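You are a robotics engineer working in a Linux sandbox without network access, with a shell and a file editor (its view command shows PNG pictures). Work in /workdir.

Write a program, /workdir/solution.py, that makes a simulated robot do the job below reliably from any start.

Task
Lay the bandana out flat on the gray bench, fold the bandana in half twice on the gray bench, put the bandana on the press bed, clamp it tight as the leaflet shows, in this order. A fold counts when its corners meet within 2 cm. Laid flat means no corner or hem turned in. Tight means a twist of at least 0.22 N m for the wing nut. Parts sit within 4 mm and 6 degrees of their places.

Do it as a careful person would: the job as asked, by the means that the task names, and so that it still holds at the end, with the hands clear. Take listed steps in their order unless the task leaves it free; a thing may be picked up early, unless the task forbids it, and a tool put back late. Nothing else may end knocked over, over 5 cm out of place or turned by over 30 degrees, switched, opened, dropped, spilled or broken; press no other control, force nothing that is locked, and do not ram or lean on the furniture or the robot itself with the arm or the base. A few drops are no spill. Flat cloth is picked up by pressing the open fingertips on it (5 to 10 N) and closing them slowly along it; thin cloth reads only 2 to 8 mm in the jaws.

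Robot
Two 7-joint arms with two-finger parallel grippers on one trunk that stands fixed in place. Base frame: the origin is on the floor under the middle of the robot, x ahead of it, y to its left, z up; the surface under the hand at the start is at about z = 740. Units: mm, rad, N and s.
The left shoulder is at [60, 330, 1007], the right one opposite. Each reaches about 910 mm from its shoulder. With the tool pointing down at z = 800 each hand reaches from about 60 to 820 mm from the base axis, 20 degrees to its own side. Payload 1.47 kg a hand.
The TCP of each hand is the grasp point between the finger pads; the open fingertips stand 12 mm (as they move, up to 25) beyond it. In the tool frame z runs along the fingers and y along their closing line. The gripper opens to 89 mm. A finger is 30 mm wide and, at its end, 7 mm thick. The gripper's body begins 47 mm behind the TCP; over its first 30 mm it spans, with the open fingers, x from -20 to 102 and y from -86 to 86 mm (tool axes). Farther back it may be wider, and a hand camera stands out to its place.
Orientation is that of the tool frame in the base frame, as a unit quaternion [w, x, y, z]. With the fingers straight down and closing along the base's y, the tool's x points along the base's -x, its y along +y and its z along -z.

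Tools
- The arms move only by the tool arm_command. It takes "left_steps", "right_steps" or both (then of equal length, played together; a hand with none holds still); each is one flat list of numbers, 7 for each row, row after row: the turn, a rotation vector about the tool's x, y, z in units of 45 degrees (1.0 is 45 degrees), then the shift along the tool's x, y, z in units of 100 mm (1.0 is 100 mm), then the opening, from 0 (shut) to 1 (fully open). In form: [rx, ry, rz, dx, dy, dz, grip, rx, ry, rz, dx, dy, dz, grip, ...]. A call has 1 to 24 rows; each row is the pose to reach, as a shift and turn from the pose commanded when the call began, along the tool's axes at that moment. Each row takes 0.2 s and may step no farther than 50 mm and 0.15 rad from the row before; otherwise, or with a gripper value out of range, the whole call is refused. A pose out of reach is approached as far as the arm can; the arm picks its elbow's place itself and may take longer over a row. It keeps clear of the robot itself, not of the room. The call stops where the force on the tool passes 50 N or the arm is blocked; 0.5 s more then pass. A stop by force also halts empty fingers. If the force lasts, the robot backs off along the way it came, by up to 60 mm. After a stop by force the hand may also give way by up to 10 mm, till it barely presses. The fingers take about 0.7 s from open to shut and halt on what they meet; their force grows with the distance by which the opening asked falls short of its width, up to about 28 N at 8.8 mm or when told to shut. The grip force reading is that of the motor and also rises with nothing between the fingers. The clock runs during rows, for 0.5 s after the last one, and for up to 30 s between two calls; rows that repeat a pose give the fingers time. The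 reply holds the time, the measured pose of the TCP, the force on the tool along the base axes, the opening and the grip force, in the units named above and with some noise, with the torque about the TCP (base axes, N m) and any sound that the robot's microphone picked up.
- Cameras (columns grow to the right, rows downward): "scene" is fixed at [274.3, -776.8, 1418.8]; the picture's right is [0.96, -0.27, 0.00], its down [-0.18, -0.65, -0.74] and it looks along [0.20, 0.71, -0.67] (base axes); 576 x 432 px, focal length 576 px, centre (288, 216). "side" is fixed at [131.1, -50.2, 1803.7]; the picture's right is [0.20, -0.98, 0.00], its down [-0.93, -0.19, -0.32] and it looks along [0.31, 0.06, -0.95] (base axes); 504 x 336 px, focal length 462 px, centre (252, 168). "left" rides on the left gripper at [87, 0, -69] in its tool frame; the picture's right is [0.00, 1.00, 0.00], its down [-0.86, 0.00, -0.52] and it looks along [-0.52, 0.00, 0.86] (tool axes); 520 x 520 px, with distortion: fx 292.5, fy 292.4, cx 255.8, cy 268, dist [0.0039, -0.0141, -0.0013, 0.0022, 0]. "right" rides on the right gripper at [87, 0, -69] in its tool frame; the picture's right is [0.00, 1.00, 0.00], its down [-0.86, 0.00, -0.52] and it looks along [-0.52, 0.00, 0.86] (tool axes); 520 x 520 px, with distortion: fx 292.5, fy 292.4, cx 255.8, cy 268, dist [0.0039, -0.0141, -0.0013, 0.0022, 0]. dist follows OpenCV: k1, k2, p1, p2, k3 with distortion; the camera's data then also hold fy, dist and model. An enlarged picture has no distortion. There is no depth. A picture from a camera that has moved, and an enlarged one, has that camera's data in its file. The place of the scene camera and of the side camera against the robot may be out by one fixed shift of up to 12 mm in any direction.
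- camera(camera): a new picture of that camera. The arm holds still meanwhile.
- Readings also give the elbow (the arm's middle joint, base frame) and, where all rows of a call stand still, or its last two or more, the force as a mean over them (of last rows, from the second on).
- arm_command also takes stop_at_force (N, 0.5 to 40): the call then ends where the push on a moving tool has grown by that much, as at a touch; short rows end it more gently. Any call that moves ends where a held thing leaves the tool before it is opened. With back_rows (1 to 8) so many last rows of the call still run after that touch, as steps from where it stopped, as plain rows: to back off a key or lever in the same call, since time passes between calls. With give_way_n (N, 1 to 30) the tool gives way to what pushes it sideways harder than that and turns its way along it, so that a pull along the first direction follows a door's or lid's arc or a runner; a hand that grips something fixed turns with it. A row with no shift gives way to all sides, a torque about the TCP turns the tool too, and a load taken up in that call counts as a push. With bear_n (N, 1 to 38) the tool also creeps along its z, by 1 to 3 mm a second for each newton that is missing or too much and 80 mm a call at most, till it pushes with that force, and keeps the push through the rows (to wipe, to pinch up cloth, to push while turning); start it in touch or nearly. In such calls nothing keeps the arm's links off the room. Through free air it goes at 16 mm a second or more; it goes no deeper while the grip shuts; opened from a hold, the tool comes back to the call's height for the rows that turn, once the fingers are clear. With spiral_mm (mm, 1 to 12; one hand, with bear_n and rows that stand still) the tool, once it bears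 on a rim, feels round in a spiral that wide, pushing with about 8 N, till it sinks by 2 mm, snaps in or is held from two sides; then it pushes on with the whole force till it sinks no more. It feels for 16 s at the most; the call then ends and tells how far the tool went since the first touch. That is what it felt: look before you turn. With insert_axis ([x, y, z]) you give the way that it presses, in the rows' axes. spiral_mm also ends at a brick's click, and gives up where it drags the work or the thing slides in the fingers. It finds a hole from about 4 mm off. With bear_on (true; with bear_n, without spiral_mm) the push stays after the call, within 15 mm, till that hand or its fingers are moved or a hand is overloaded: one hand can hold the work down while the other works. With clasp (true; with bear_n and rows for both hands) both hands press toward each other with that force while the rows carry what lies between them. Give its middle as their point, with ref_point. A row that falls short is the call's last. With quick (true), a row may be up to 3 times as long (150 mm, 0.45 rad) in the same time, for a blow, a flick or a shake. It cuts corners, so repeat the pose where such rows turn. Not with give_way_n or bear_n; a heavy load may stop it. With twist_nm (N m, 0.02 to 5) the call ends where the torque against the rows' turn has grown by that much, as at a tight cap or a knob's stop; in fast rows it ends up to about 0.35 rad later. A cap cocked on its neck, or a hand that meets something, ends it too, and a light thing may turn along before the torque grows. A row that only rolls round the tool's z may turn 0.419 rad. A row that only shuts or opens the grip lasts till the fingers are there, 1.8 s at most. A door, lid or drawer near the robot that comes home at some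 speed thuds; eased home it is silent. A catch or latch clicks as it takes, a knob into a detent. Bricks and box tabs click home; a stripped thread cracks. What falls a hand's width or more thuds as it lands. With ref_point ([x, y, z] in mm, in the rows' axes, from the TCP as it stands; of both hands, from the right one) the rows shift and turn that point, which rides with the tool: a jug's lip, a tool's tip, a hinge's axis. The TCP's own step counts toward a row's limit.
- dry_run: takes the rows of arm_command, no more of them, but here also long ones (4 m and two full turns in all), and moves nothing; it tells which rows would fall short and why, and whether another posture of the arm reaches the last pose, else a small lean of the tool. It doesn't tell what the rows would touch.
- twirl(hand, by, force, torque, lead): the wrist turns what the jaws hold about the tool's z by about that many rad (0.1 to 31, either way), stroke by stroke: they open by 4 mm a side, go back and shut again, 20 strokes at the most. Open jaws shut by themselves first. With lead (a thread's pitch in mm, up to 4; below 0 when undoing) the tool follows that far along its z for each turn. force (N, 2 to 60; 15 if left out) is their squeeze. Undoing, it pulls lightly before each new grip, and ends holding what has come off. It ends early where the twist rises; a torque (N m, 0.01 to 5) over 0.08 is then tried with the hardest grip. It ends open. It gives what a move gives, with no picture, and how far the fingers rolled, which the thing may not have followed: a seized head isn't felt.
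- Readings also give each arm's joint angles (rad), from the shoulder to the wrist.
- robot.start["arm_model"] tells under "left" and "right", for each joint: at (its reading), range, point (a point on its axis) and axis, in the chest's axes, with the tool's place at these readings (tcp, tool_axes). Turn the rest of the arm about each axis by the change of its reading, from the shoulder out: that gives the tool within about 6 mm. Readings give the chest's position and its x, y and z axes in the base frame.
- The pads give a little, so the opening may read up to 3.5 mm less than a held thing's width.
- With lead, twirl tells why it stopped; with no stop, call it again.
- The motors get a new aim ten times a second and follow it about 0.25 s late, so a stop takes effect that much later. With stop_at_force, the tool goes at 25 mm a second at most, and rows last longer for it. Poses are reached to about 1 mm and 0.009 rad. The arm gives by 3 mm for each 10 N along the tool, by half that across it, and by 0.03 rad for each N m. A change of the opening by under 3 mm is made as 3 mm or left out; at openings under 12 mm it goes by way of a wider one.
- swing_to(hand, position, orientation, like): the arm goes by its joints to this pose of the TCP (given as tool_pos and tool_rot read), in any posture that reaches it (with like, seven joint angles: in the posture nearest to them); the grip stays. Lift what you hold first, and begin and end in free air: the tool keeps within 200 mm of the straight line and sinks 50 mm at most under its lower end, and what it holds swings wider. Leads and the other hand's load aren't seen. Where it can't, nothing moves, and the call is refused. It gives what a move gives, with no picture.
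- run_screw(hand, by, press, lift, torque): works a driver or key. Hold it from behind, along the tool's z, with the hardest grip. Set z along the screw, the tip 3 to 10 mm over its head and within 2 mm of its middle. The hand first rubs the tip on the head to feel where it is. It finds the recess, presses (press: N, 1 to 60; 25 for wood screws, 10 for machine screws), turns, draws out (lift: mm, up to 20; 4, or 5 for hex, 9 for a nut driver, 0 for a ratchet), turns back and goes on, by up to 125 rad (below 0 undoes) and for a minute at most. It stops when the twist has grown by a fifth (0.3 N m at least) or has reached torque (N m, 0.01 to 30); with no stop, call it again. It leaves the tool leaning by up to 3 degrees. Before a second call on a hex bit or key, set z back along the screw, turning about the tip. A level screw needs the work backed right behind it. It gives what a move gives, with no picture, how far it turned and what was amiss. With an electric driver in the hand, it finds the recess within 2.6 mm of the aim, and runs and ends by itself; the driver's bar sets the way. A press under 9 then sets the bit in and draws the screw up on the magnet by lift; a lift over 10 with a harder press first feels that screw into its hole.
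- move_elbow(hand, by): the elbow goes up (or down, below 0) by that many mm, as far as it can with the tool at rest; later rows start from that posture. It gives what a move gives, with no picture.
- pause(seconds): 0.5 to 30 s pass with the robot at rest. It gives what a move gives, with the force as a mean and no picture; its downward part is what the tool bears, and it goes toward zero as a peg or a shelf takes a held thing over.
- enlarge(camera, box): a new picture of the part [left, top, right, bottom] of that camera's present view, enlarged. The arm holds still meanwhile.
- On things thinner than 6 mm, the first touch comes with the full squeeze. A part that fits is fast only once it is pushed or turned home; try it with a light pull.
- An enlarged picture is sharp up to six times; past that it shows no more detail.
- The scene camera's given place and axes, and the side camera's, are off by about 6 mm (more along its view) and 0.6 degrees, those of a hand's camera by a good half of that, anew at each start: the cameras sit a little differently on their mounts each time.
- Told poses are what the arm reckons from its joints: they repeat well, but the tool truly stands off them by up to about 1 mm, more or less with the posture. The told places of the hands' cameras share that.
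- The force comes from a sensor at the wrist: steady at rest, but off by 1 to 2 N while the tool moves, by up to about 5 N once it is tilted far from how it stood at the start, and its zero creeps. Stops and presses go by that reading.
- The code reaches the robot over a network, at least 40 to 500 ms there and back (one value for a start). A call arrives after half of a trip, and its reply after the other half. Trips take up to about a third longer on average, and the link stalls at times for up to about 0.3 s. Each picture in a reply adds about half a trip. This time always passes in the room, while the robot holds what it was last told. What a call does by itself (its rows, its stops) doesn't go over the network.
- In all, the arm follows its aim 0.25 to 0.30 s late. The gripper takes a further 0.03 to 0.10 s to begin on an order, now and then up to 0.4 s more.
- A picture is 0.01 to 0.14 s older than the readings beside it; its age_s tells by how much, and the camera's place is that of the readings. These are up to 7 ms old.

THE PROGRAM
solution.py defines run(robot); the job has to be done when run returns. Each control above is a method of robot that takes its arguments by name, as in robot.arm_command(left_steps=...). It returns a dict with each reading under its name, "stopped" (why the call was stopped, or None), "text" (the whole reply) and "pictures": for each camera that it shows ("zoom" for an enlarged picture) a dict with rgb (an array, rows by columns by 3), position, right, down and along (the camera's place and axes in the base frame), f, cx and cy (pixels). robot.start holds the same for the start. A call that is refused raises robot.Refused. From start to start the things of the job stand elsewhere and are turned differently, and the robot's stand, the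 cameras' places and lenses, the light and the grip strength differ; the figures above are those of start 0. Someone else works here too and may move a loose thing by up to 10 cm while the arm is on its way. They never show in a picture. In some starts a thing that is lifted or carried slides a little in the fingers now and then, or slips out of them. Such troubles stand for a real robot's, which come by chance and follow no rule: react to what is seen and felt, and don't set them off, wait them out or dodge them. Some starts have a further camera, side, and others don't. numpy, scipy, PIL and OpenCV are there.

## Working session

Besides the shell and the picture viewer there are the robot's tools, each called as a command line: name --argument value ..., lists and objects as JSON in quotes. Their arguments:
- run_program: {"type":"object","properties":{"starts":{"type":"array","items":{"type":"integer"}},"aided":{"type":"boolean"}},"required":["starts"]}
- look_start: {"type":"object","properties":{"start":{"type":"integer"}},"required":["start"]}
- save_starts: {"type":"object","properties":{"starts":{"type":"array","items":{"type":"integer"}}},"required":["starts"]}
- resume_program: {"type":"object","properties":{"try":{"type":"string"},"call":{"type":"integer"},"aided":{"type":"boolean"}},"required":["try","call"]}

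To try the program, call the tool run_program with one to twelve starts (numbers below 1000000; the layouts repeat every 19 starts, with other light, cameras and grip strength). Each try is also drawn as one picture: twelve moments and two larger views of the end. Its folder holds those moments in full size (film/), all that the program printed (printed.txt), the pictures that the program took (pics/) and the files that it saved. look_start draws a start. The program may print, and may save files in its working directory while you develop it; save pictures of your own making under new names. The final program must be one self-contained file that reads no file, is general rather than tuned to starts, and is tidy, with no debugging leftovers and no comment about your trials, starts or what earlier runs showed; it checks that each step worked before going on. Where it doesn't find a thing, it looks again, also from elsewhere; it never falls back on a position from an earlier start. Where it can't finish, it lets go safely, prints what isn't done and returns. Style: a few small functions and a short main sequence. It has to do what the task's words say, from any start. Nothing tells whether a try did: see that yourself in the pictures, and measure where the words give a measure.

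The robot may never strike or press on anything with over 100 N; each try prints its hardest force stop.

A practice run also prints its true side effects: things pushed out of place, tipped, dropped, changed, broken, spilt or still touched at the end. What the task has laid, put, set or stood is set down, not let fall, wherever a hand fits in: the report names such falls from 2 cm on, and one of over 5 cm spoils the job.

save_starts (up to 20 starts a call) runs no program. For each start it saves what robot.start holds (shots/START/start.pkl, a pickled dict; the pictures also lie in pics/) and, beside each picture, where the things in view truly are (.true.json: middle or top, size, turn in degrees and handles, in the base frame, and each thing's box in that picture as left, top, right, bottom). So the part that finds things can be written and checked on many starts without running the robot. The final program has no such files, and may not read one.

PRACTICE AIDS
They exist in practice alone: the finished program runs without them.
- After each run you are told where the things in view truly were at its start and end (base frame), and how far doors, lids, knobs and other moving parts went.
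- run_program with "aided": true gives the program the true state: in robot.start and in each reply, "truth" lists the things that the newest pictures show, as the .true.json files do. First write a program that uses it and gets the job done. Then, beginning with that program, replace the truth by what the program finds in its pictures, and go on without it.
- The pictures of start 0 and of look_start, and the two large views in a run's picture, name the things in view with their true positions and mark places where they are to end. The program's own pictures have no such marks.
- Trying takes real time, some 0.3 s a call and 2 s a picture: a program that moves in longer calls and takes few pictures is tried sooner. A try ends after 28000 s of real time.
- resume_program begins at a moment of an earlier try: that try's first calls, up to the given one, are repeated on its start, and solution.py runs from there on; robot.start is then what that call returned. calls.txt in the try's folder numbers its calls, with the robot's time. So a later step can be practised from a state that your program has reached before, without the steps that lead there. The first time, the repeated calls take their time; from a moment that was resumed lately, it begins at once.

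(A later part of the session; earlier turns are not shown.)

```bash
cd /workdir && ls && wc -l src/*.py e*.py && cat mk.sh && cat src/a_base.py
```

```text
__pycache__
e.py
e_asm1.py
e_asm2.py
e_fold2.py
e_full.py
fake.py
kin.py
ld.py
lib0.py
m1.py
m2.py
m3.py
m4.py
m5.py
m6.py
m7.py
mk.sh
mont.py
off1.py
pics
runs
shots
show.sh
solution.py
src
start0
sum.sh
t1.py
tr.py
v
  308 src/a_base.py
  324 src/c_cloth.py
   60 src/d_see.py
  385 src/e_parts.py
   78 src/z_debug.py
   16 e.py
   42 e_asm1.py
   42 e_asm2.py
   34 e_fold2.py
   11 e_full.py
 1300 total
cd /workdir; cat src/*.py ${1:-e.py} > solution.py; python3 -m py_compile solution.py && date
import cv2
import numpy as np
from scipy.spatial.transform import Rotation

BENCH = 740.0
TIP = 25.0                      # shut fingertips beyond the TCP
WIDE = 89.0
HANDS = ('left', 'right')
SIDE = {'left': 1, 'right': -1}
UP = np.array([0.0, 0.0, 1.0])
LENS = np.array([87.0, 0.0, -69.0 - TIP])


class Trouble(Exception):
    """A step did not work out."""


# ---------------------------------------------------------------- geometry

def norm(v):
    return float(np.linalg.norm(v))


def unit(v):
    return np.asarray(v, float) / max(norm(v), 1e-9)


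def heading(v):
    return float(np.degrees(np.arctan2(v[1], v[0])))


def way(deg):
    return np.array([np.cos(np.radians(deg)), np.sin(np.radians(deg))])


def nearest(angle, ref, period=180):
    return ref + (angle - ref + period / 2) % period - period / 2


def pose(xy, z, yaw, grip, tilt=0.0, roll=0.0):
    """Place of the shut fingertips. Yaw 0 has the camera toward the robot, tilt below 0 raises it."""
    return np.array([xy[0], xy[1], z, yaw, tilt, roll, grip], float)


def axes(p):
    return Rotation.from_euler('ZYX', [p[3], -p[4], p[5]], degrees=True).as_matrix() @ np.diag([-1.0, 1.0, -1.0])


def but(p, dz=0.0, **values):
    p = np.array(p, float)
    for name, value in values.items():
        p[{'xy': slice(0, 2), 'xyz': slice(0, 3), 'z': 2, 'yaw': 3, 'tilt': 4, 'roll': 5, 'grip': 6}[name]] = value
    p[2] += dz
    return p


def view_pose(xy, height, yaw, grip=WIDE, tilt=-13.0):
    """The pose whose camera stands that high over a point of the bench."""
    p = pose(xy, BENCH + height, yaw, grip, tilt)
    p[:3] -= axes(p) @ LENS
    return p


def rise(opening):
    """How far open fingertips stand back from shut ones."""
    return float(np.interp(opening, [0, 24, 44, 60, 76, 89], [0, 0.5, 2.5, 5, 9, 13]))


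# ---------------------------------------------------------------- the arms

class Chain:
    """Kinematics of one arm."""

    def __init__(self, model, chest):
        self.at, self.range = np.array(model['at']), np.array(model['range'])
        self.points, self.tcp = np.array(model['point']) + chest, np.array(model['tcp']) + chest
        self.axes = np.array([unit(a) for a in model['axis']])
        self.tool = Rotation.from_matrix(np.array(model['tool_axes']).T).as_matrix()
        self.tcp, self.shoulder = self.tcp + TIP * self.tool[:, 2], self.points[0]

    def forward(self, q):
        rot, shift, points, axs = np.eye(3), np.zeros(3), [], []
        for axis, point, angle in zip(self.axes, self.points, q - self.at):
            points.append(rot @ point + shift)
            axs.append(rot @ axis)
            step = cv2.Rodrigues(axis * angle)[0]
            shift, rot = shift + rot @ (point - step @ point), rot @ step
        return rot @ self.tcp + shift, rot @ self.tool, np.array(points), np.array(axs)

    def posture(self, p):
        """Joint angles with the elbow up for a pose, or None."""
        goal, weight = axes(p), np.array([1, 1, 0.05, 1, 1, 1, 1])
        q = np.array([np.radians(heading(p[:3] - 250 * goal[:, 2] - self.points[0])) * self.axes[0][2], 0.3, 0, 2, 0, 0.85, 0])
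        _, rot, _, axs = self.forward(q)
        q[6] = cv2.Rodrigues(goal @ rot.T)[0].ravel() @ axs[6]
        for _ in range(30):
            pos, rot, points, axs = self.forward(q)
            error = np.r_[(p[:3] - pos) / 300, cv2.Rodrigues(goal @ rot.T)[0].ravel()]
            if norm(error) < 2e-3:
                return q
            jac = np.vstack([np.cross(axs, pos - points).T / 300, axs.T]) * weight
            dq = weight * (jac.T @ np.linalg.solve(jac @ jac.T + 1e-3 * np.eye(6), error))
            q = q + dq * min(1, 0.5 / abs(dq).max())
            q[6] = nearest(q[6], 0, 2 * np.pi)
            q[:6] = np.clip(q[:6], self.range[:6, 0] + 0.05, self.range[:6, 1] - 0.05)
        return None

    def stretch(self, p):
        """Distance from the shoulder to the wrist."""
        along = axes(p)[:, 2]
        arm = p[:3] - (247 + TIP) * along - self.shoulder
        return norm(arm - 76 * unit(arm - (arm @ along) * along))

    def leaning(self, p):
        """The pose, leant just enough to come within reach."""
        out = heading(p[:3] - self.shoulder) - p[3]
        sign = 1 if self.stretch(p) > 400 else -1
        for lean in range(0, 48, 2):
            leant = p + sign * lean * np.r_[0, 0, 0, 0, way(out), 0]
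            if 158 < self.stretch(leant) < 632:
                break
        return leant

    def body(self, p):
        """Balls that cover the arm and the hand, as middles and radii."""
        q = self.posture(p)
        if q is None:
            raise Trouble('a pose is out of reach')
        points, rot = self.forward(q)[2], axes(p)
        links = [(points[3], points[4], 55), (points[4], points[6], 50), (points[6], p[:3] - 110 * rot[:, 2], 55),
                 (p[:3] - 110 * rot[:, 2], p[:3] - 20 * rot[:, 2], 35), (p[:3] - 130 * rot[:, 2], p[:3] + rot @ (LENS + [10, 0, -10]), 30)]
        return np.array([np.r_[a + (b - a) * k, radius] for a, b, radius in links for k in np.linspace(0, 1, 6)])


class Arms:
    """Moves the hands through poses and keeps their readings."""

    def __init__(self, robot):
        self.robot = robot
        chest = np.array(robot.start['chest position'])
        self.chain = {h: Chain(robot.start['arm_model'][h], chest) for h in HANDS}
        self.at = {h: pose((0, 0), 0, 180 * SIDE[h], WIDE) for h in HANDS}
        self.rot, self.width, self.force, self.torque = {}, {}, {}, {}
        self.lens_shift = {h: np.zeros(3) for h in HANDS}
        self.take(robot.start)

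    def take(self, reply):
        """Notes a reply. Rows count from the pose commanded, so a reading close to it corrects it only in part."""
        for h in HANDS:
            w, x, y, z = reply[h + '_tool_rot']
            rot = Rotation.from_quat([x, y, z, w]).as_matrix()
            yaw, pitch, roll = Rotation.from_matrix(rot @ np.diag([-1.0, 1.0, -1.0])).as_euler('ZYX', degrees=True)
            told = but(self.at[h], xyz=reply[h + '_tool_pos'] + TIP * rot[:, 2], yaw=nearest(yaw, self.at[h][3], 360), tilt=-pitch, roll=roll)
            close = abs(told - self.at[h]).max() < 1.6 and not reply.get('stopped')
            self.at[h] = but(told + 0.7 * close * (self.at[h] - told), z=told[2])
            self.rot[h], self.width[h] = axes(self.at[h]), reply[h + '_width']
            self.force[h], self.torque[h] = np.array(reply[h + '_wrist_force']), np.array(reply[h + '_torque'])
        self.reply = reply
        return reply

    def row(self, h, p):
        turn = Rotation.from_matrix(self.rot[h].T @ axes(p)).as_rotvec() / (np.pi / 4)
        shift = self.rot[h].T @ (p[:3] - TIP * axes(p)[:, 2] - self.at[h][:3]) + [0, 0, TIP]
        return [*map(float, turn), *map(float, shift / 100), float(np.clip(p[6] / WIDE, 0, 1))]

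    def play(self, rows, **options):
        """Runs rows, each a dict of poses by hand; tells whether they all ran."""
        while rows:
            count = next((i for i, row in enumerate(rows[:24]) if any(abs(p[3] - self.at[h][3]) > 165 for h, p in row.items())), 24)
            part, rows = rows[:count], rows[count:]
            steps = {h + '_steps': [v for row in part for v in self.row(h, row[h])] for h in part[0]}
            reply = self.robot.arm_command(**steps, **options)
            for h, p in part[-1].items():
                self.at[h] = p.copy()
            self.take(reply)
            if reply['stopped']:
                return False
            if 'bear_n' not in options and any(norm(self.at[h][:3] - p[:3]) > 25 or abs(self.at[h][3] - p[3]) > 12 for h, p in part[-1].items()):
                raise Trouble('a hand fell short of its goal')
        return True

    def travel(self, *legs, step=38.0, turn=6.5, **options):
        """Moves along straight legs, each a dict of poses by hand."""
        now, rows = {h: self.at[h] for leg in legs for h in leg}, []
        for leg in legs:
            goal = {**now, **leg}
            count = int(np.ceil(max(1, *(max(norm((goal[h] - p)[:3]) / step, abs(goal[h] - p)[3:6].sum() / turn) for h, p in now.items()))))
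            rows += [{h: but(p + (goal[h] - p) * i / count, grip=goal[h][6]) for h, p in now.items()} for i in range(1, count + 1)]
            now = goal
        return self.play([{h: self.chain[h].leaning(p) for h, p in row.items()} for row in rows], **options)

    def go(self, h, *poses, **options):
        return self.travel(*({h: p} for p in poses), **options)

    def touch(self, h, depth, force=3.0, step=2.0):
        """Goes down till the hand, or what it holds, meets something; tells whether it did."""
        return not self.go(h, but(self.at[h], dz=-depth), step=step, stop_at_force=force)

    def grip(self, h, *openings):
        self.play([{h: but(self.at[h], grip=opening)} for opening in openings])

    def twist(self, h, stages, **options):
        """Runs stages of (degrees clockwise about the hand's own axis, degrees a row, sinking, opening); tells whether they all ran."""
        rows, angle, depth = [], 0.0, 0.0
        for degrees, step, sinking, opening in stages:
            count, depth = int(np.ceil(abs(degrees) / step)) or 1, depth + sinking
            rows += [[0, 0, (angle + degrees * k / count) / 45, 0, 0, depth / 100, opening / WIDE] for k in range(1, count + 1)]
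            angle += degrees
        self.at[h] = but(self.at[h], yaw=self.at[h][3] - (min(r[2] for r in rows) + max(r[2] for r in rows)) * 22.5, grip=stages[-1][3])
        return not self.take(self.robot.arm_command(**{h + '_steps': [float(v) for row in rows for v in row]}, **options))['stopped']

    def swing(self, h, p):
        """Goes by the joints to a pose, in the posture with the elbow up."""
        x, y, z, w = map(float, Rotation.from_matrix(axes(p)).as_quat())
        like = self.chain[h].posture(p)
        if like is None:
            raise Trouble('a pose is out of reach')
        reply = self.robot.swing_to(hand=h, position=list(map(float, p[:3] - TIP * axes(p)[:, 2])), orientation=[w, x, y, z], like=list(map(float, like)))
        self.at[h] = but(p, grip=self.at[h][6])
        self.take(reply)

    def gap(self, poses):
        """Clearance between the two arms in these poses."""
        a, b = (self.chain[h].body(self.chain[h].leaning(poses.get(h, self.at[h]))) for h in HANDS)
        return (np.linalg.norm(a[:, None, :3] - b[None, :, :3], axis=2) - a[:, None, 3] - b[None, :, 3]).min()

    def yaw_range(self, h, xy):
        middle = heading(np.asarray(xy)[:2] - self.chain[h].points[0][:2]) + 180 * SIDE[h]
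        return middle - 160, middle + 160

    def picture(self, h, box=(0, 0, 520, 520)):
        picture = Picture(self.robot.enlarge(camera=h, box=[int(v) for v in box])['pictures']['zoom'])
        picture.place += self.rot[h] @ self.lens_shift[h]
        return picture

    def close_up(self, h, points, margin=6):
        """An enlarged picture that takes in these points."""
        seen = (np.asarray(points) - self.at[h][:3]) @ self.rot[h] - LENS
        pixels = 292 * np.c_[seen[:, 1], seen @ [-0.856, 0, -0.517]] / (seen @ [-0.517, 0, 0.856])[:, None] + [256, 268]
        half = np.clip(np.ptp(pixels, axis=0).max() / 2 + margin, 44, 260)
        middle = np.clip((pixels.min(0) + pixels.max(0)) / 2, half, 520 - half)
        return self.picture(h, np.r_[middle - half, middle + half])


# ---------------------------------------------------------------- pictures

class Picture:
    """A picture with its camera's place."""

    def __init__(self, data):
        self.rgb, self.place = data['rgb'], np.array(data['position'], float)
        self.rot = np.array([data['right'], data['down'], data['along']], float)
        self.lens = np.array([[data['f'], 0, data['cx'] - 0.5], [0, data['f'], data['cy'] - 0.5], [0, 0, 1]])

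    def pixel(self, points):
        seen = (np.asarray(points) - self.place) @ (self.lens @ self.rot).T
        return seen[..., :2] / seen[..., 2:]

    def ray(self, pixel):
        return unit(np.linalg.solve(self.lens @ self.rot, [pixel[0], pixel[1], 1.0]))

    def on_level(self, pixel, z):
        ray = self.ray(pixel)
        return (self.place + ray * (z - self.place[2]) / ray[2])[:2]


class Plan:
    """A picture redrawn to scale on a level plane; columns run along x, rows along y."""

    def __init__(self, picture, middle, half, z=BENCH, scale=1.0):
        self.picture, self.z, self.scale = picture, z, scale
        self.origin = np.asarray(middle, float)[:2] - half
        size = np.int32(np.ones(2) * half * 2 * scale)
        warp = picture.lens @ picture.rot @ np.c_[np.eye(3)[:, :2] / scale, np.r_[self.origin, z] - picture.place]
        flags = cv2.INTER_CUBIC | cv2.WARP_INVERSE_MAP
        self.rgb = cv2.warpPerspective(picture.rgb, warp, tuple(size), flags=flags).astype(np.float32)
        self.seen = cv2.warpPerspective(np.ones(picture.rgb.shape[:2], np.uint8), warp, tuple(size), flags=cv2.WARP_INVERSE_MAP) > 0
        smooth = cv2.GaussianBlur(self.rgb, (0, 0), 1.0) + 3
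        self.warmth, self.light = np.log(smooth[..., 0] / smooth[..., 2]), smooth.mean(axis=2)
        self.grid = self.xy(np.stack(np.meshgrid(np.arange(size[0]), np.arange(size[1])), axis=-1))

    def xy(self, pixels):
        return np.asarray(pixels, float) / self.scale + self.origin

    def index(self, xy):
        cols, rows = np.int32(np.round((np.asarray(xy)[..., :2] - self.origin) * self.scale)).T
        return np.clip(rows, 0, self.seen.shape[0] - 1), np.clip(cols, 0, self.seen.shape[1] - 1)

    def outlines(self, mask):
        found = cv2.findContours(mask.astype(np.uint8), cv2.RETR_EXTERNAL, cv2.CHAIN_APPROX_NONE)[0]
        return sorted((self.xy(c[:, 0]) for c in found), key=area, reverse=True)

    def fill(self, outline):
        return cv2.fillPoly(np.zeros(self.seen.shape, np.uint8), [np.int32(np.round((outline - self.origin) * self.scale))], 1) > 0


def area(outline):
    return cv2.contourArea(np.float32(outline))


def morph(mask, kind, size):
    return cv2.morphologyEx(mask.astype(np.uint8), kind, cv2.getStructuringElement(cv2.MORPH_ELLIPSE, (size, size))) > 0


def box_of(outline):
    """Middle, length, width and heading of the smallest box round an outline."""
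    middle, (a, b), angle = cv2.minAreaRect(np.float32(outline))
    return np.array(middle), max(a, b), min(a, b), angle if a >= b else angle + 90
```

```bash
cd /workdir && cat src/e_parts.py
```

```text
# ---------------------------------------------------------------- handling the parts

BED, STUD_TOP, STUDS_APART, PITCH = 756.0, 825.0, 280.0, 1.25
# Width between the jaws, height of the face that is looked at, and how high the fingertips grip over what the part lies on.
PARTS = {'collar': (22, 6, 0), 'plate': (14, 14, 1), 'puck': (38, 18, 2), 'bar': (28, 16, 3), 'washer': (24, 2, -5.5), 'nut': (16, 8, 0.5)}
LONG = ('plate', 'bar')
POSTS = {'collar': 6, 'washer': 8}          # how high the parts board holds them
CORNER = 14.6                               # from the middle of a fingertip to its corner
# Where to look, from the middle of the press: the parts board and all round it, the free bench, and the press.
TILES = [(x, y) for x in (-130, 50, 230) for y in (570, 730, 890)] + [(x, y) for x in (-120, 70) for y in (400, 230, 60, -110)]
WIDE_TILES = [(0, 820), (0, 650), (0, 480), (0, 280), (0, 0)]


def square(xy, z, half):
    return [[xy[0] + a * half, xy[1] + b * half, z] for a in (-1, 1) for b in (-1, 1)]


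def likely(plan, kind):
    """Where a plan has the colour of a kind of part."""
    if kind == 'collar':
        return cv2.blur(plan.light, (25, 25)) < 0.75 * cv2.blur(plan.light, (81, 81))
    if kind in ('washer', 'nut'):
        return plan.seen
    wood = plan.warmth > np.median(plan.warmth[plan.seen]) + 0.15
    return morph(morph(wood, cv2.MORPH_CLOSE, int(25 * plan.scale) | 1), cv2.MORPH_ERODE, int((50 if kind == 'plate' else 8) * plan.scale) | 1)


class Shop:
    """Finds the press's parts and moves them: the left hand fetches them to a spot between the arms, the right one mounts them."""

    def __init__(self, arms, press):
        self.arms, self.press = arms, press
        self.spot = np.array([min(press[0] - 30, 470), press[1] + 260])
        self.studs, self.mounted, self.posts, self.busy, self.under = [], [], [], None, 0.0

    def hop(self, h, goal, clear=820.0):
        """Goes up, across on the robot's side of the leaflet, and down, while the other hand makes room."""
        arms, other = self.arms, HANDS[h == 'left']
        legs = self.route(h, goal, clear)
        if self.busy != h:
            away = self.route(other, pose(self.press + [-40, 195 + 455 * SIDE[other]], 900, 135 * SIDE[other] + 45, 40), 880)
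            legs = away[:-2] + [{**leg, **away[-1]} for leg in legs]
        self.busy = h
        if not arms.travel(*legs, turn=7):
            raise Trouble('a hand was stopped on its way')

    def route(self, h, goal, clear):
        now, lane = self.arms.at[h], self.press[0] - 10
        z = max(now[2], goal[2], clear)
        legs = [but(now, z=z), but(goal, z=z), goal]
        if abs(now[1] - goal[1]) > 120 or abs(now[3] - goal[3]) > 30 and max(now[0], goal[0]) > lane + 160:
            legs[1:1] = [but(p, xy=[min(p[0], lane), p[1]]) for p in legs[:2]]
        return [{h: p} for p, before in zip(legs, [now + 2] + legs) if norm(p - before) > 1 or p is goal]

    def facing(self, h, xy, z):
        """The yaw from which a hand looks at a place."""
        yaws = (180, 270) if h == 'left' else (-90, -180)
        return min(yaws, key=lambda y: abs(self.arms.chain[h].leaning(pose(xy + 110 * way(y), z, y, 0))[4:6]).sum())

    def closer(self, h, kind, xy, z, yaw=None):
        """Fits a part's outline from straight above; None if it is not there."""
        for _ in range(3):
            turn = self.facing(h, xy, z + 66) if yaw is None else yaw
            self.hop(h, pose(xy + 87 * way(turn), z + 66, turn, 40), 845 if xy[1] < self.press[1] + 120 else 0)
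            plan = Plan(self.arms.close_up(h, square(xy, z, 32), 0), xy, 38, z, 3 if kind == 'nut' else 6)
            match = Match(plan, kind, sizes=(0.98,) if kind == 'nut' else (0.96, 1.0, 1.04))
            match.plan, match.z = plan, z
            log('CLOSER', h, kind, '%.2f' % match.score, match.xy, 'off %.1f' % norm(match.xy - xy), match.angle, [s is match.shape for s in SHAPES[kind]].index(True), match.size)
            if match.score < (0.42 if kind == 'nut' else 0.55):
                return None
            if norm(match.xy - xy) < (11 if kind == 'nut' else 7) or yaw is not None:
                return match
            xy = match.xy

    def calibrate(self, h, kind, xy, z):
        """Looks at a round thing from opposite sides, which shows how the camera sits on the hand; returns its place."""
        for _ in range(3):
            views = [self.closer(h, kind, xy, z, yaw * SIDE[h]) for yaw in ((90, 270) if h == 'left' else (270, 90))]
            if all(views) and norm(views[0].xy - views[1].xy) < 24:
                xy = (views[0].xy + views[1].xy) / 2
                self.arms.lens_shift[h] += self.arms.rot[h].T @ np.r_[xy - views[1].xy, 0]
                log('CALIBRATED', h, xy, self.arms.lens_shift[h])
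                return xy
        raise Trouble('a camera could not be checked')

    def examine(self, h, kind, xy, angle=0.0, floor=BENCH):
        """A close look at a part that lies about here; a long part is placed by its two holes."""
        z = floor + PARTS[kind][1]
        if kind not in LONG:
            return self.closer(h, kind, xy, z)
        ends = []
        for s in (-1, 1):
            ends.append(self.closer(h, 'hole', xy + s * STUDS_APART / 2 * way(angle), z))
            if not ends[-1]:
                return None
        if abs(norm(ends[1].xy - ends[0].xy) - STUDS_APART) < 5:
            ends[0].xy, ends[0].angle = (ends[0].xy + ends[1].xy) / 2, heading(ends[1].xy - ends[0].xy)
            return ends[0]

    def scan(self, h, kind, xy):
        """Looks for a part round a place."""
        long, rel = kind in LONG, xy - self.press
        floor = BENCH + (12 if rel[1] > 500 else 0 if rel[1] > 120 else 16)
        z, half = floor + PARTS[kind][1], 280 if long else 125
        self.hop(h, view_pose(xy, 430, 270 * SIDE[h], 40) if long else view_pose(xy, 330, self.facing(h, xy, 960), 40))
        plan = Plan(self.arms.close_up(h, square(xy, z, half - 5), 0), xy, half, z, 0.4 if long else 1.6)
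        x, y = np.moveaxis(plan.grid - self.press, 2, 0)
        allowed = likely(plan, kind) & (x > -212) & ((x < 185) | (y > 480) | (y < 0))
        for place in self.mounted * (not long):
            allowed &= np.linalg.norm(plan.grid - place, axis=2) > 45
        for _ in range(3):
            match = Match(plan, kind, allowed)
            log('TILE', kind, rel, '%.2f' % match.score, match.xy, match.angle)
            if match.score < 0.36:
                return None
            check = match if long else Match(Plan(self.arms.close_up(h, square(match.xy, z, 30), 0), match.xy, 34, z, 3), kind)
            log('CHECK', '%.2f' % check.score)
            if check.score > (0.4 if kind == 'nut' else 0.48):
                return self.examine(h, kind, match.xy, match.angle, floor)
            allowed &= np.linalg.norm(plan.grid - match.xy, axis=2) > 15

    def search(self, kind, hint):
        """Looks for a part where it is expected and then ever farther off; returns the hand that found it, and the part."""
        tiles = sorted(self.press + (WIDE_TILES if kind in LONG else TILES), key=lambda xy: norm(xy - hint))
        for xy in [np.clip(hint, self.press + [-130, -110], self.press + [230 if hint[1] > self.press[1] + 560 else 70, 890]), *tiles, *tiles[:4]]:
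            h = HANDS[int(xy[1] < self.press[1] + 200)]
            part = self.scan(h, kind, xy)
            if part:
                return h, part
        raise Missing('no %s is to be seen' % kind)

    def free_grip(self, h, kind, part, tried):
        """The place and yaw at which the open fingers find the most room beside a part."""
        arms, width = self.arms, 44 if kind == 'nut' else PARTS[kind][0]
        if kind in LONG:
            return pose(part.xy, part.z, nearest(part.angle, 180 * SIDE[h]), width + 14)
        plan, (low, high), options = part.plan, arms.yaw_range(h, part.xy), []
        clutter = abs(np.log(plan.light / np.median(plan.light[plan.seen]))) * 0.7 + abs(plan.warmth - np.median(plan.warmth[plan.seen]))
        finger = np.array([[a, s * (width / 2 + b)] for a in np.linspace(-16, 16, 9) for b in (2, 7, 13) for s in (-1, 1)])
        usual = 270 if part.xy[0] > self.press[0] + 130 and kind == 'nut' else 180
        for yaw in (y * SIDE[h] for y in range(90, 315, 15) if low < y * SIDE[h] < high):
            p = pose(part.xy, part.z, yaw, width + 12)
            index = plan.index(part.xy + finger @ [way(yaw), way(yaw + 90)])
            cost = 20 * np.maximum(clutter[index] * plan.seen[index] - 0.3, 0).mean() + abs(arms.chain[h].leaning(p)[5]) / 3
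            options.append((cost + abs(abs(yaw) - usual) / 150 + sum(abs(nearest(yaw, y) - y) < 40 for y in tried), p))
        return min(options, key=lambda o: o[0])[1]

    def pick(self, h, kind, grip, height=20.0, post=0.0):
        """Feels for what the part lies on, grips it and lifts it."""
        arms, (width, _, over) = self.arms, PARTS[kind]
        upright, aslant = way(abs(grip[4]))
        self.hop(h, but(grip, dz=height), grip[2] + 45)
        arms.touch(h, height + 35, step=2.5)
        floor = arms.at[h][2] - CORNER * aslant + rise(grip[6]) * upright - 1
        post *= floor > BENCH + 5
        p = but(grip, z=floor + max(post + over, 0) + CORNER * aslant + 0.7 - rise(width) * upright)
        arms.play([{h: but(p, grip=w)} for w in (grip[6], grip[6], grip[6] - 5, grip[6] - 10, 0, 0)])
        log('PICK', h, kind, 'floor %.1f' % floor, arms.at[h], arms.width[h], arms.force[h])
        self.check_hold(h, kind)
        self.under = arms.at[h][2] + 0.1 * arms.force[h][2] - floor - post + PARTS[kind][1] * (kind == 'plate')
        if post:
            self.posts.append(np.r_[grip[:2] - CORNER * axes(grip)[:2, 0] * (aslant > 0), floor + post])
        arms.go(h, but(arms.at[h], dz=10), but(arms.at[h], dz=36), step=13)
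        self.check_hold(h, kind)

    def check_hold(self, h, kind):
        width = self.arms.width[h]
        if not (12 < width < 44 if kind == 'nut' else abs(width - PARTS[kind][0]) < 3):
            raise Trouble('the %s is not in the hand' % kind)

    def let_off(self, h, depth=0.0):
        """Lowers whatever the hand holds till it stands, and lets go."""
        arms = self.arms
        if depth and arms.width[h] > 1:
            arms.touch(h, depth, step=2.5)
        width, p = arms.width[h], arms.at[h]
        arms.play([{h: but(p, grip=width + more, dz=dz)} for more, dz in ((4, 0), (12, 0), (12, 0), (12, 10), (12, 40))])

    def carry(self, h, place, yaw):
        low, high = self.arms.yaw_range(h, place)
        over_press = self.arms.at[h][1] < self.press[1] + 120
        self.hop(h, pose(place, BENCH + self.under + 12, np.clip(yaw, low + 10, high - 10), 0), over_press * (STUD_TOP + self.under + 10))
        self.let_off(h, 30)

    def stand_up(self, nut, yaw):
        """Takes a lying nut by its wing tips and tips the hand till the nut stands."""
        arms, upright = self.arms, pose(self.spot, BENCH + 60, 70, 0)
        self.pick('left', 'nut', pose(nut.xy + 9 * way(nut.angle), nut.z, yaw, 50), 5)
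        arms.go('left', but(arms.at['left'], z=upright[2]), upright, but(upright, tilt=-72), but(upright, tilt=-72, z=BENCH + 32), turn=7)
        self.let_off('left', 22)
        arms.go('left', but(upright, dz=30, grip=arms.at['left'][6]), turn=7)

    def bring(self, kind, hint, place, tried):
        """Finds a part and sets it down at a place on the free bench, a nut standing."""
        h, part = self.search(kind, hint)
        grip = self.free_grip(h, kind, part, tried)
        tried.append(grip[3])
        self.pick(h, kind, grip, post=POSTS.get(kind, 0) * (len(tried) == 1))
        self.carry(h, place, 180 * SIDE[h] if kind in LONG else grip[3] + (nearest(-70 - part.angle, 0, 360) if kind == 'nut' else 0))
        nut = kind == 'nut' and self.examine('left', kind, place)
        if nut and nut.shape is not STANDING:
            low, high = self.arms.yaw_range('left', nut.xy)
            yaw = nearest(nut.angle + 180, (low + high) / 2, 360)
            if low < yaw < high:
                self.stand_up(nut, yaw)

    def recover(self, kind):
        """Sets down what a hand may still hold; returns where that hand is."""
        arms, h = self.arms, self.busy
        try:
            self.check_hold(h, kind)
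            if arms.at[h][6] > 0:
                raise Trouble('the hand is open')
            self.carry(h, self.spot if arms.at[h][1] < self.press[1] + 120 else arms.at[h][:2], arms.at[h][3])
        except Trouble:
            self.let_off(h)
        return arms.at[h][:2].copy()

    def find_studs(self):
        """Looks at both studs anew, as the press shifts easily."""
        views = [self.closer('right', 'stud', xy, STUD_TOP) for xy in self.studs]
        if all(views) and abs(norm(views[0].xy - views[1].xy) - STUDS_APART) < 2:
            self.studs = [view.xy for view in views]
        log('STUDS', self.studs)

    def goal(self, end):
        return np.mean(self.studs, axis=0) if end is None else self.studs[end]

    def sits(self, kind, end, seat):
        """Whether a part is in its place on the press: rings are looked at, the rest is felt and pressed home."""
        if end is not None:
            ring = self.closer('right', kind, self.goal(end), seat + PARTS[kind][1])
            return bool(ring) and norm(ring.xy - self.goal(end)) < 3
        top = seat + PARTS[kind][1] * (2 if kind == 'plate' else 1)
        self.hop('right', pose(self.goal(end), top + 25, -180, 0), 860)
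        self.arms.touch('right', 32, 10)
        log('FELT', kind, top, self.arms.at['right'][2])
        return abs(self.arms.at['right'][2] - 1 - top) < 2.5

    def fit(self, kind, hint, end, seat, place=None, there=False):
        """Has a part brought and mounts it on a stud or between them; after a miss or a slip it looks for the part and starts over."""
        place, hint, tried = self.spot if place is None else place, self.press + hint, []
        for _ in range(14):
            try:
                if kind == 'washer':
                    level = reach_over(self, hint, end, seat, tried)
                else:
                    if not there:
                        self.bring(kind, hint, place, tried)
                    there, hint = False, place
                    part = self.examine('right', kind, place, floor=BENCH + 3 * (kind == 'nut'))
                    if not part or kind == 'nut' and part.shape is not STANDING:
                        continue
                    level = (start_nut if kind == 'nut' else slip_on)(self, kind, part, end, seat)
                log('SITS', kind != 'nut' and self.sits(kind, end, level))
                break
            except Trouble as trouble:
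                log('RECOVER', trouble, self.busy, self.arms.at[self.busy], self.arms.width[self.busy])
                hint, level = self.recover(kind), seat
                there = norm(hint - place) < 25
                if hint[1] < self.press[1] + 120 and self.sits(kind, end, seat):
                    break
        else:
            raise Missing('the %s could not be mounted' % kind)
        self.mounted.append(self.goal(end))
        if kind != 'nut':
            self.find_studs()
        return level


class Missing(Exception):
    """The job cannot go on."""


# ---------------------------------------------------------------- building the press

PECKS = [np.zeros(2)] * 2 + [radius * way(angle + 45 * radius) for radius in (1, 2) for angle in (0, 180, 90, 270)]


def lower_on(shop, h, kind, aim, top, seat):
    """Lowers the held part over its pins, pecking round for the hole; returns the height at which it lets go."""
    arms = shop.arms
    for k, offset in enumerate(PECKS):
        shop.hop(h, but(aim, xy=aim[:2] + offset, z=top + shop.under + 3, yaw=aim[3] + 0.25 * (k % 3 - 1) * (k > 1)), 0 if k else STUD_TOP + shop.under + 8)
        torque = arms.torque[h]
        stuck = arms.touch(h, 9, 4 if kind == 'washer' else 6, 1.5) or norm((arms.torque[h] - torque)[:2]) > 0.08 and kind in LONG
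        log('PECK', kind, k, stuck, arms.at[h][:2] - aim[:2], '%.1f' % (arms.at[h][2] - shop.under - top), arms.force[h], (arms.torque[h] - torque).round(2).tolist(), arms.width[h])
        shop.check_hold(h, kind)
        if not stuck or arms.at[h][2] - shop.under < top - 4 and kind not in LONG:
            break
    else:
        raise Trouble('the %s does not go on' % kind)
    if kind != 'washer':
        arms.touch(h, arms.at[h][2] - shop.under - seat + 4, 10, 4.0)
        log('SEAT', kind, '%.1f %.1f' % (seat, arms.at[h][2] - shop.under), arms.force[h], arms.torque[h], arms.width[h])
        shop.check_hold(h, kind)
        if arms.at[h][2] - shop.under > seat + 8:
            raise Trouble('the %s does not go down' % kind)
        seat = arms.at[h][2] - shop.under
    shop.let_off(h)
    return seat


def slip_on(shop, kind, part, end, seat):
    """The right hand picks a part up and mounts it."""
    yaw = heading(shop.studs[1] - shop.studs[0]) - 180 if end is None else -90
    shop.pick('right', kind, pose(part.xy, part.z, nearest(part.angle, yaw) if kind in LONG else yaw, PARTS[kind][0] + 10), 18 if kind == 'plate' else 3)
    return lower_on(shop, 'right', kind, pose(shop.goal(end), 0, yaw, 0), seat + 14 if kind == 'puck' else STUD_TOP, seat)


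def slanted(xy, z, yaw, grip):
    """The pose of a hand that reaches far out and has the low corners of its fingers at this place."""
    p = pose(xy, z, yaw, grip, -48)
    return but(p, xyz=p[:3] + CORNER * axes(p)[:, 0])


def lift_washer(shop, h, part, tried):
    """A washer that lies flat bears only the lightest squeeze; it is taken back to a post, or nearer to one."""
    arms, grip = shop.arms, shop.free_grip(h, 'washer', part, tried[-2:])
    opening, post = (23.4, 22.7)[len(tried) % 2], shop.posts[-1] if h == 'left' and shop.posts else np.r_[shop.spot, BENCH]
    tried.append(grip[3])
    shop.hop(h, but(grip, dz=8, grip=29), grip[2] + 45)
    arms.touch(h, 45, step=2)
    arms.play([{h: but(arms.at[h], grip=w)} for w in 4 * [29] + 3 * [opening]], bear_n=5)
    arms.go(h, but(arms.at[h], dz=8), step=4)
    log('SOFT', h, opening, arms.width[h], arms.reply[h + '_finger_force'])
    if arms.width[h] > opening + 0.2:
        shop.hop(h, pose(post, post[2] + 8, grip[3], opening), max(arms.at[h][2] + 18, 775))
        arms.go(h, but(arms.at[h], z=post[2] + 0.5), step=2)
    arms.grip(h, 29, 29)


def reach_over(shop, hint, end, seat, tried):
    """Washers are too thin to be handed on, so the left hand takes one from its post to the stud, aiming by eye."""
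    arms, stud = shop.arms, shop.goal(end)
    h, part = shop.search('washer', hint)
    post = next((p[2] - BENCH - 8 for p in shop.posts if norm(p[:2] - part.xy) < 4), 0 if tried else POSTS['washer'])
    if h == 'right' or not post:
        lift_washer(shop, h, part, tried)
        raise Trouble('the washer was not on a post')
    tried.append(165)
    shop.pick('left', 'washer', slanted(part.xy, part.z, 165, 34), 5, post)
    yaw = heading(stud - arms.chain['left'].shoulder[:2]) + 180
    held = stud - 24 * way(yaw - 180)
    shop.hop('left', but(slanted(held, 0, yaw, 0), z=STUD_TOP + shop.under + 10), STUD_TOP + shop.under + 25)
    z = arms.at['left'][2] - shop.under + 2
    picture = arms.close_up('left', square(held, z, 18) + square(stud, STUD_TOP, 10), 0)
    ring, pin = Match(Plan(picture, held, 20, z, 6), 'washer', sizes=(0.96, 1, 1.04)), Match(Plan(picture, stud, 12, STUD_TOP, 6), 'stud', sizes=(0.96, 1.04))
    log('AIM', '%.2f %.2f' % (ring.score, pin.score), ring.xy - held, pin.xy - stud, ring.size, arms.at['left'])
    shift = pin.xy - ring.xy if min(ring.score, pin.score) > 0.4 else stud - held
    return lower_on(shop, 'left', 'washer', but(arms.at['left'], xy=arms.at['left'][:2] + shift), STUD_TOP, seat)


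def turn_nut(arms, strokes, torque, step=23):
    """Turns the nut between the open fingers by half turns; tells whether its twist reached the torque."""
    for k in range(strokes):
        if step > 20:
            ok = arms.twist('right', [(0, 1, 0, 22), (0, 1, 0, 0), (180, step, 0, 0), (0, 1, PITCH / 2, 22), (0, 1, 0, 48), (-180, 23, 0, 48)], twist_nm=torque)
        else:
            ok = arms.twist('right', [(0, 1, 0, 22), (0, 1, 0, 0), (180, step, 0, 0)], twist_nm=torque)
            log('TWIST', arms.torque['right'].round(3).tolist(), arms.at['right'][3], arms.width['right'])
            ok = ok and arms.twist('right', [(0, 1, PITCH / 2, 22), (0, 1, 0, 48), (-180, 23, 0, 48)])
        log('STROKE', k, ok, arms.at['right'], arms.force['right'], arms.torque['right'].round(3).tolist(), arms.width['right'], arms.reply['stopped'])
        if not ok:
            return True
    return False


def start_nut(shop, kind, nut, end, seat):
    """Picks a standing nut up, starts it on a stud and runs it down to a height; returns the hand's pose round it."""
    arms = shop.arms
    shop.pick('right', kind, pose(nut.xy, nut.z, nearest(nut.angle + 90, -110), 28), 12)
    shop.hop('right', pose(shop.goal(end), STUD_TOP + shop.under + 3, -40, 0), STUD_TOP + shop.under + 10)
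    arms.touch('right', 12, 3, 1.0)
    log('NUT touch', arms.at['right'], shop.under, arms.force['right'])
    arms.twist('right', [(0, 1, 0, 0)] * 4 + [(250, 15, 0, 0)], bear_n=4, twist_nm=0.15)
    log('NUT first', arms.at['right'], arms.force['right'], arms.torque['right'], arms.reply['stopped'])
    shop.check_hold('right', kind)
    if arms.at['right'][2] - shop.under > STUD_TOP - 4:
        raise Trouble('the nut does not go on')
    arms.twist('right', [(0, 1, -1, 22), (0, 1, 0, 48), (-180, 23, 0, 48)])
    turn_nut(arms, int(round((STUD_TOP - 7 - seat) / PITCH * 2)), 0.12)
    return arms.at['right'].copy()
```

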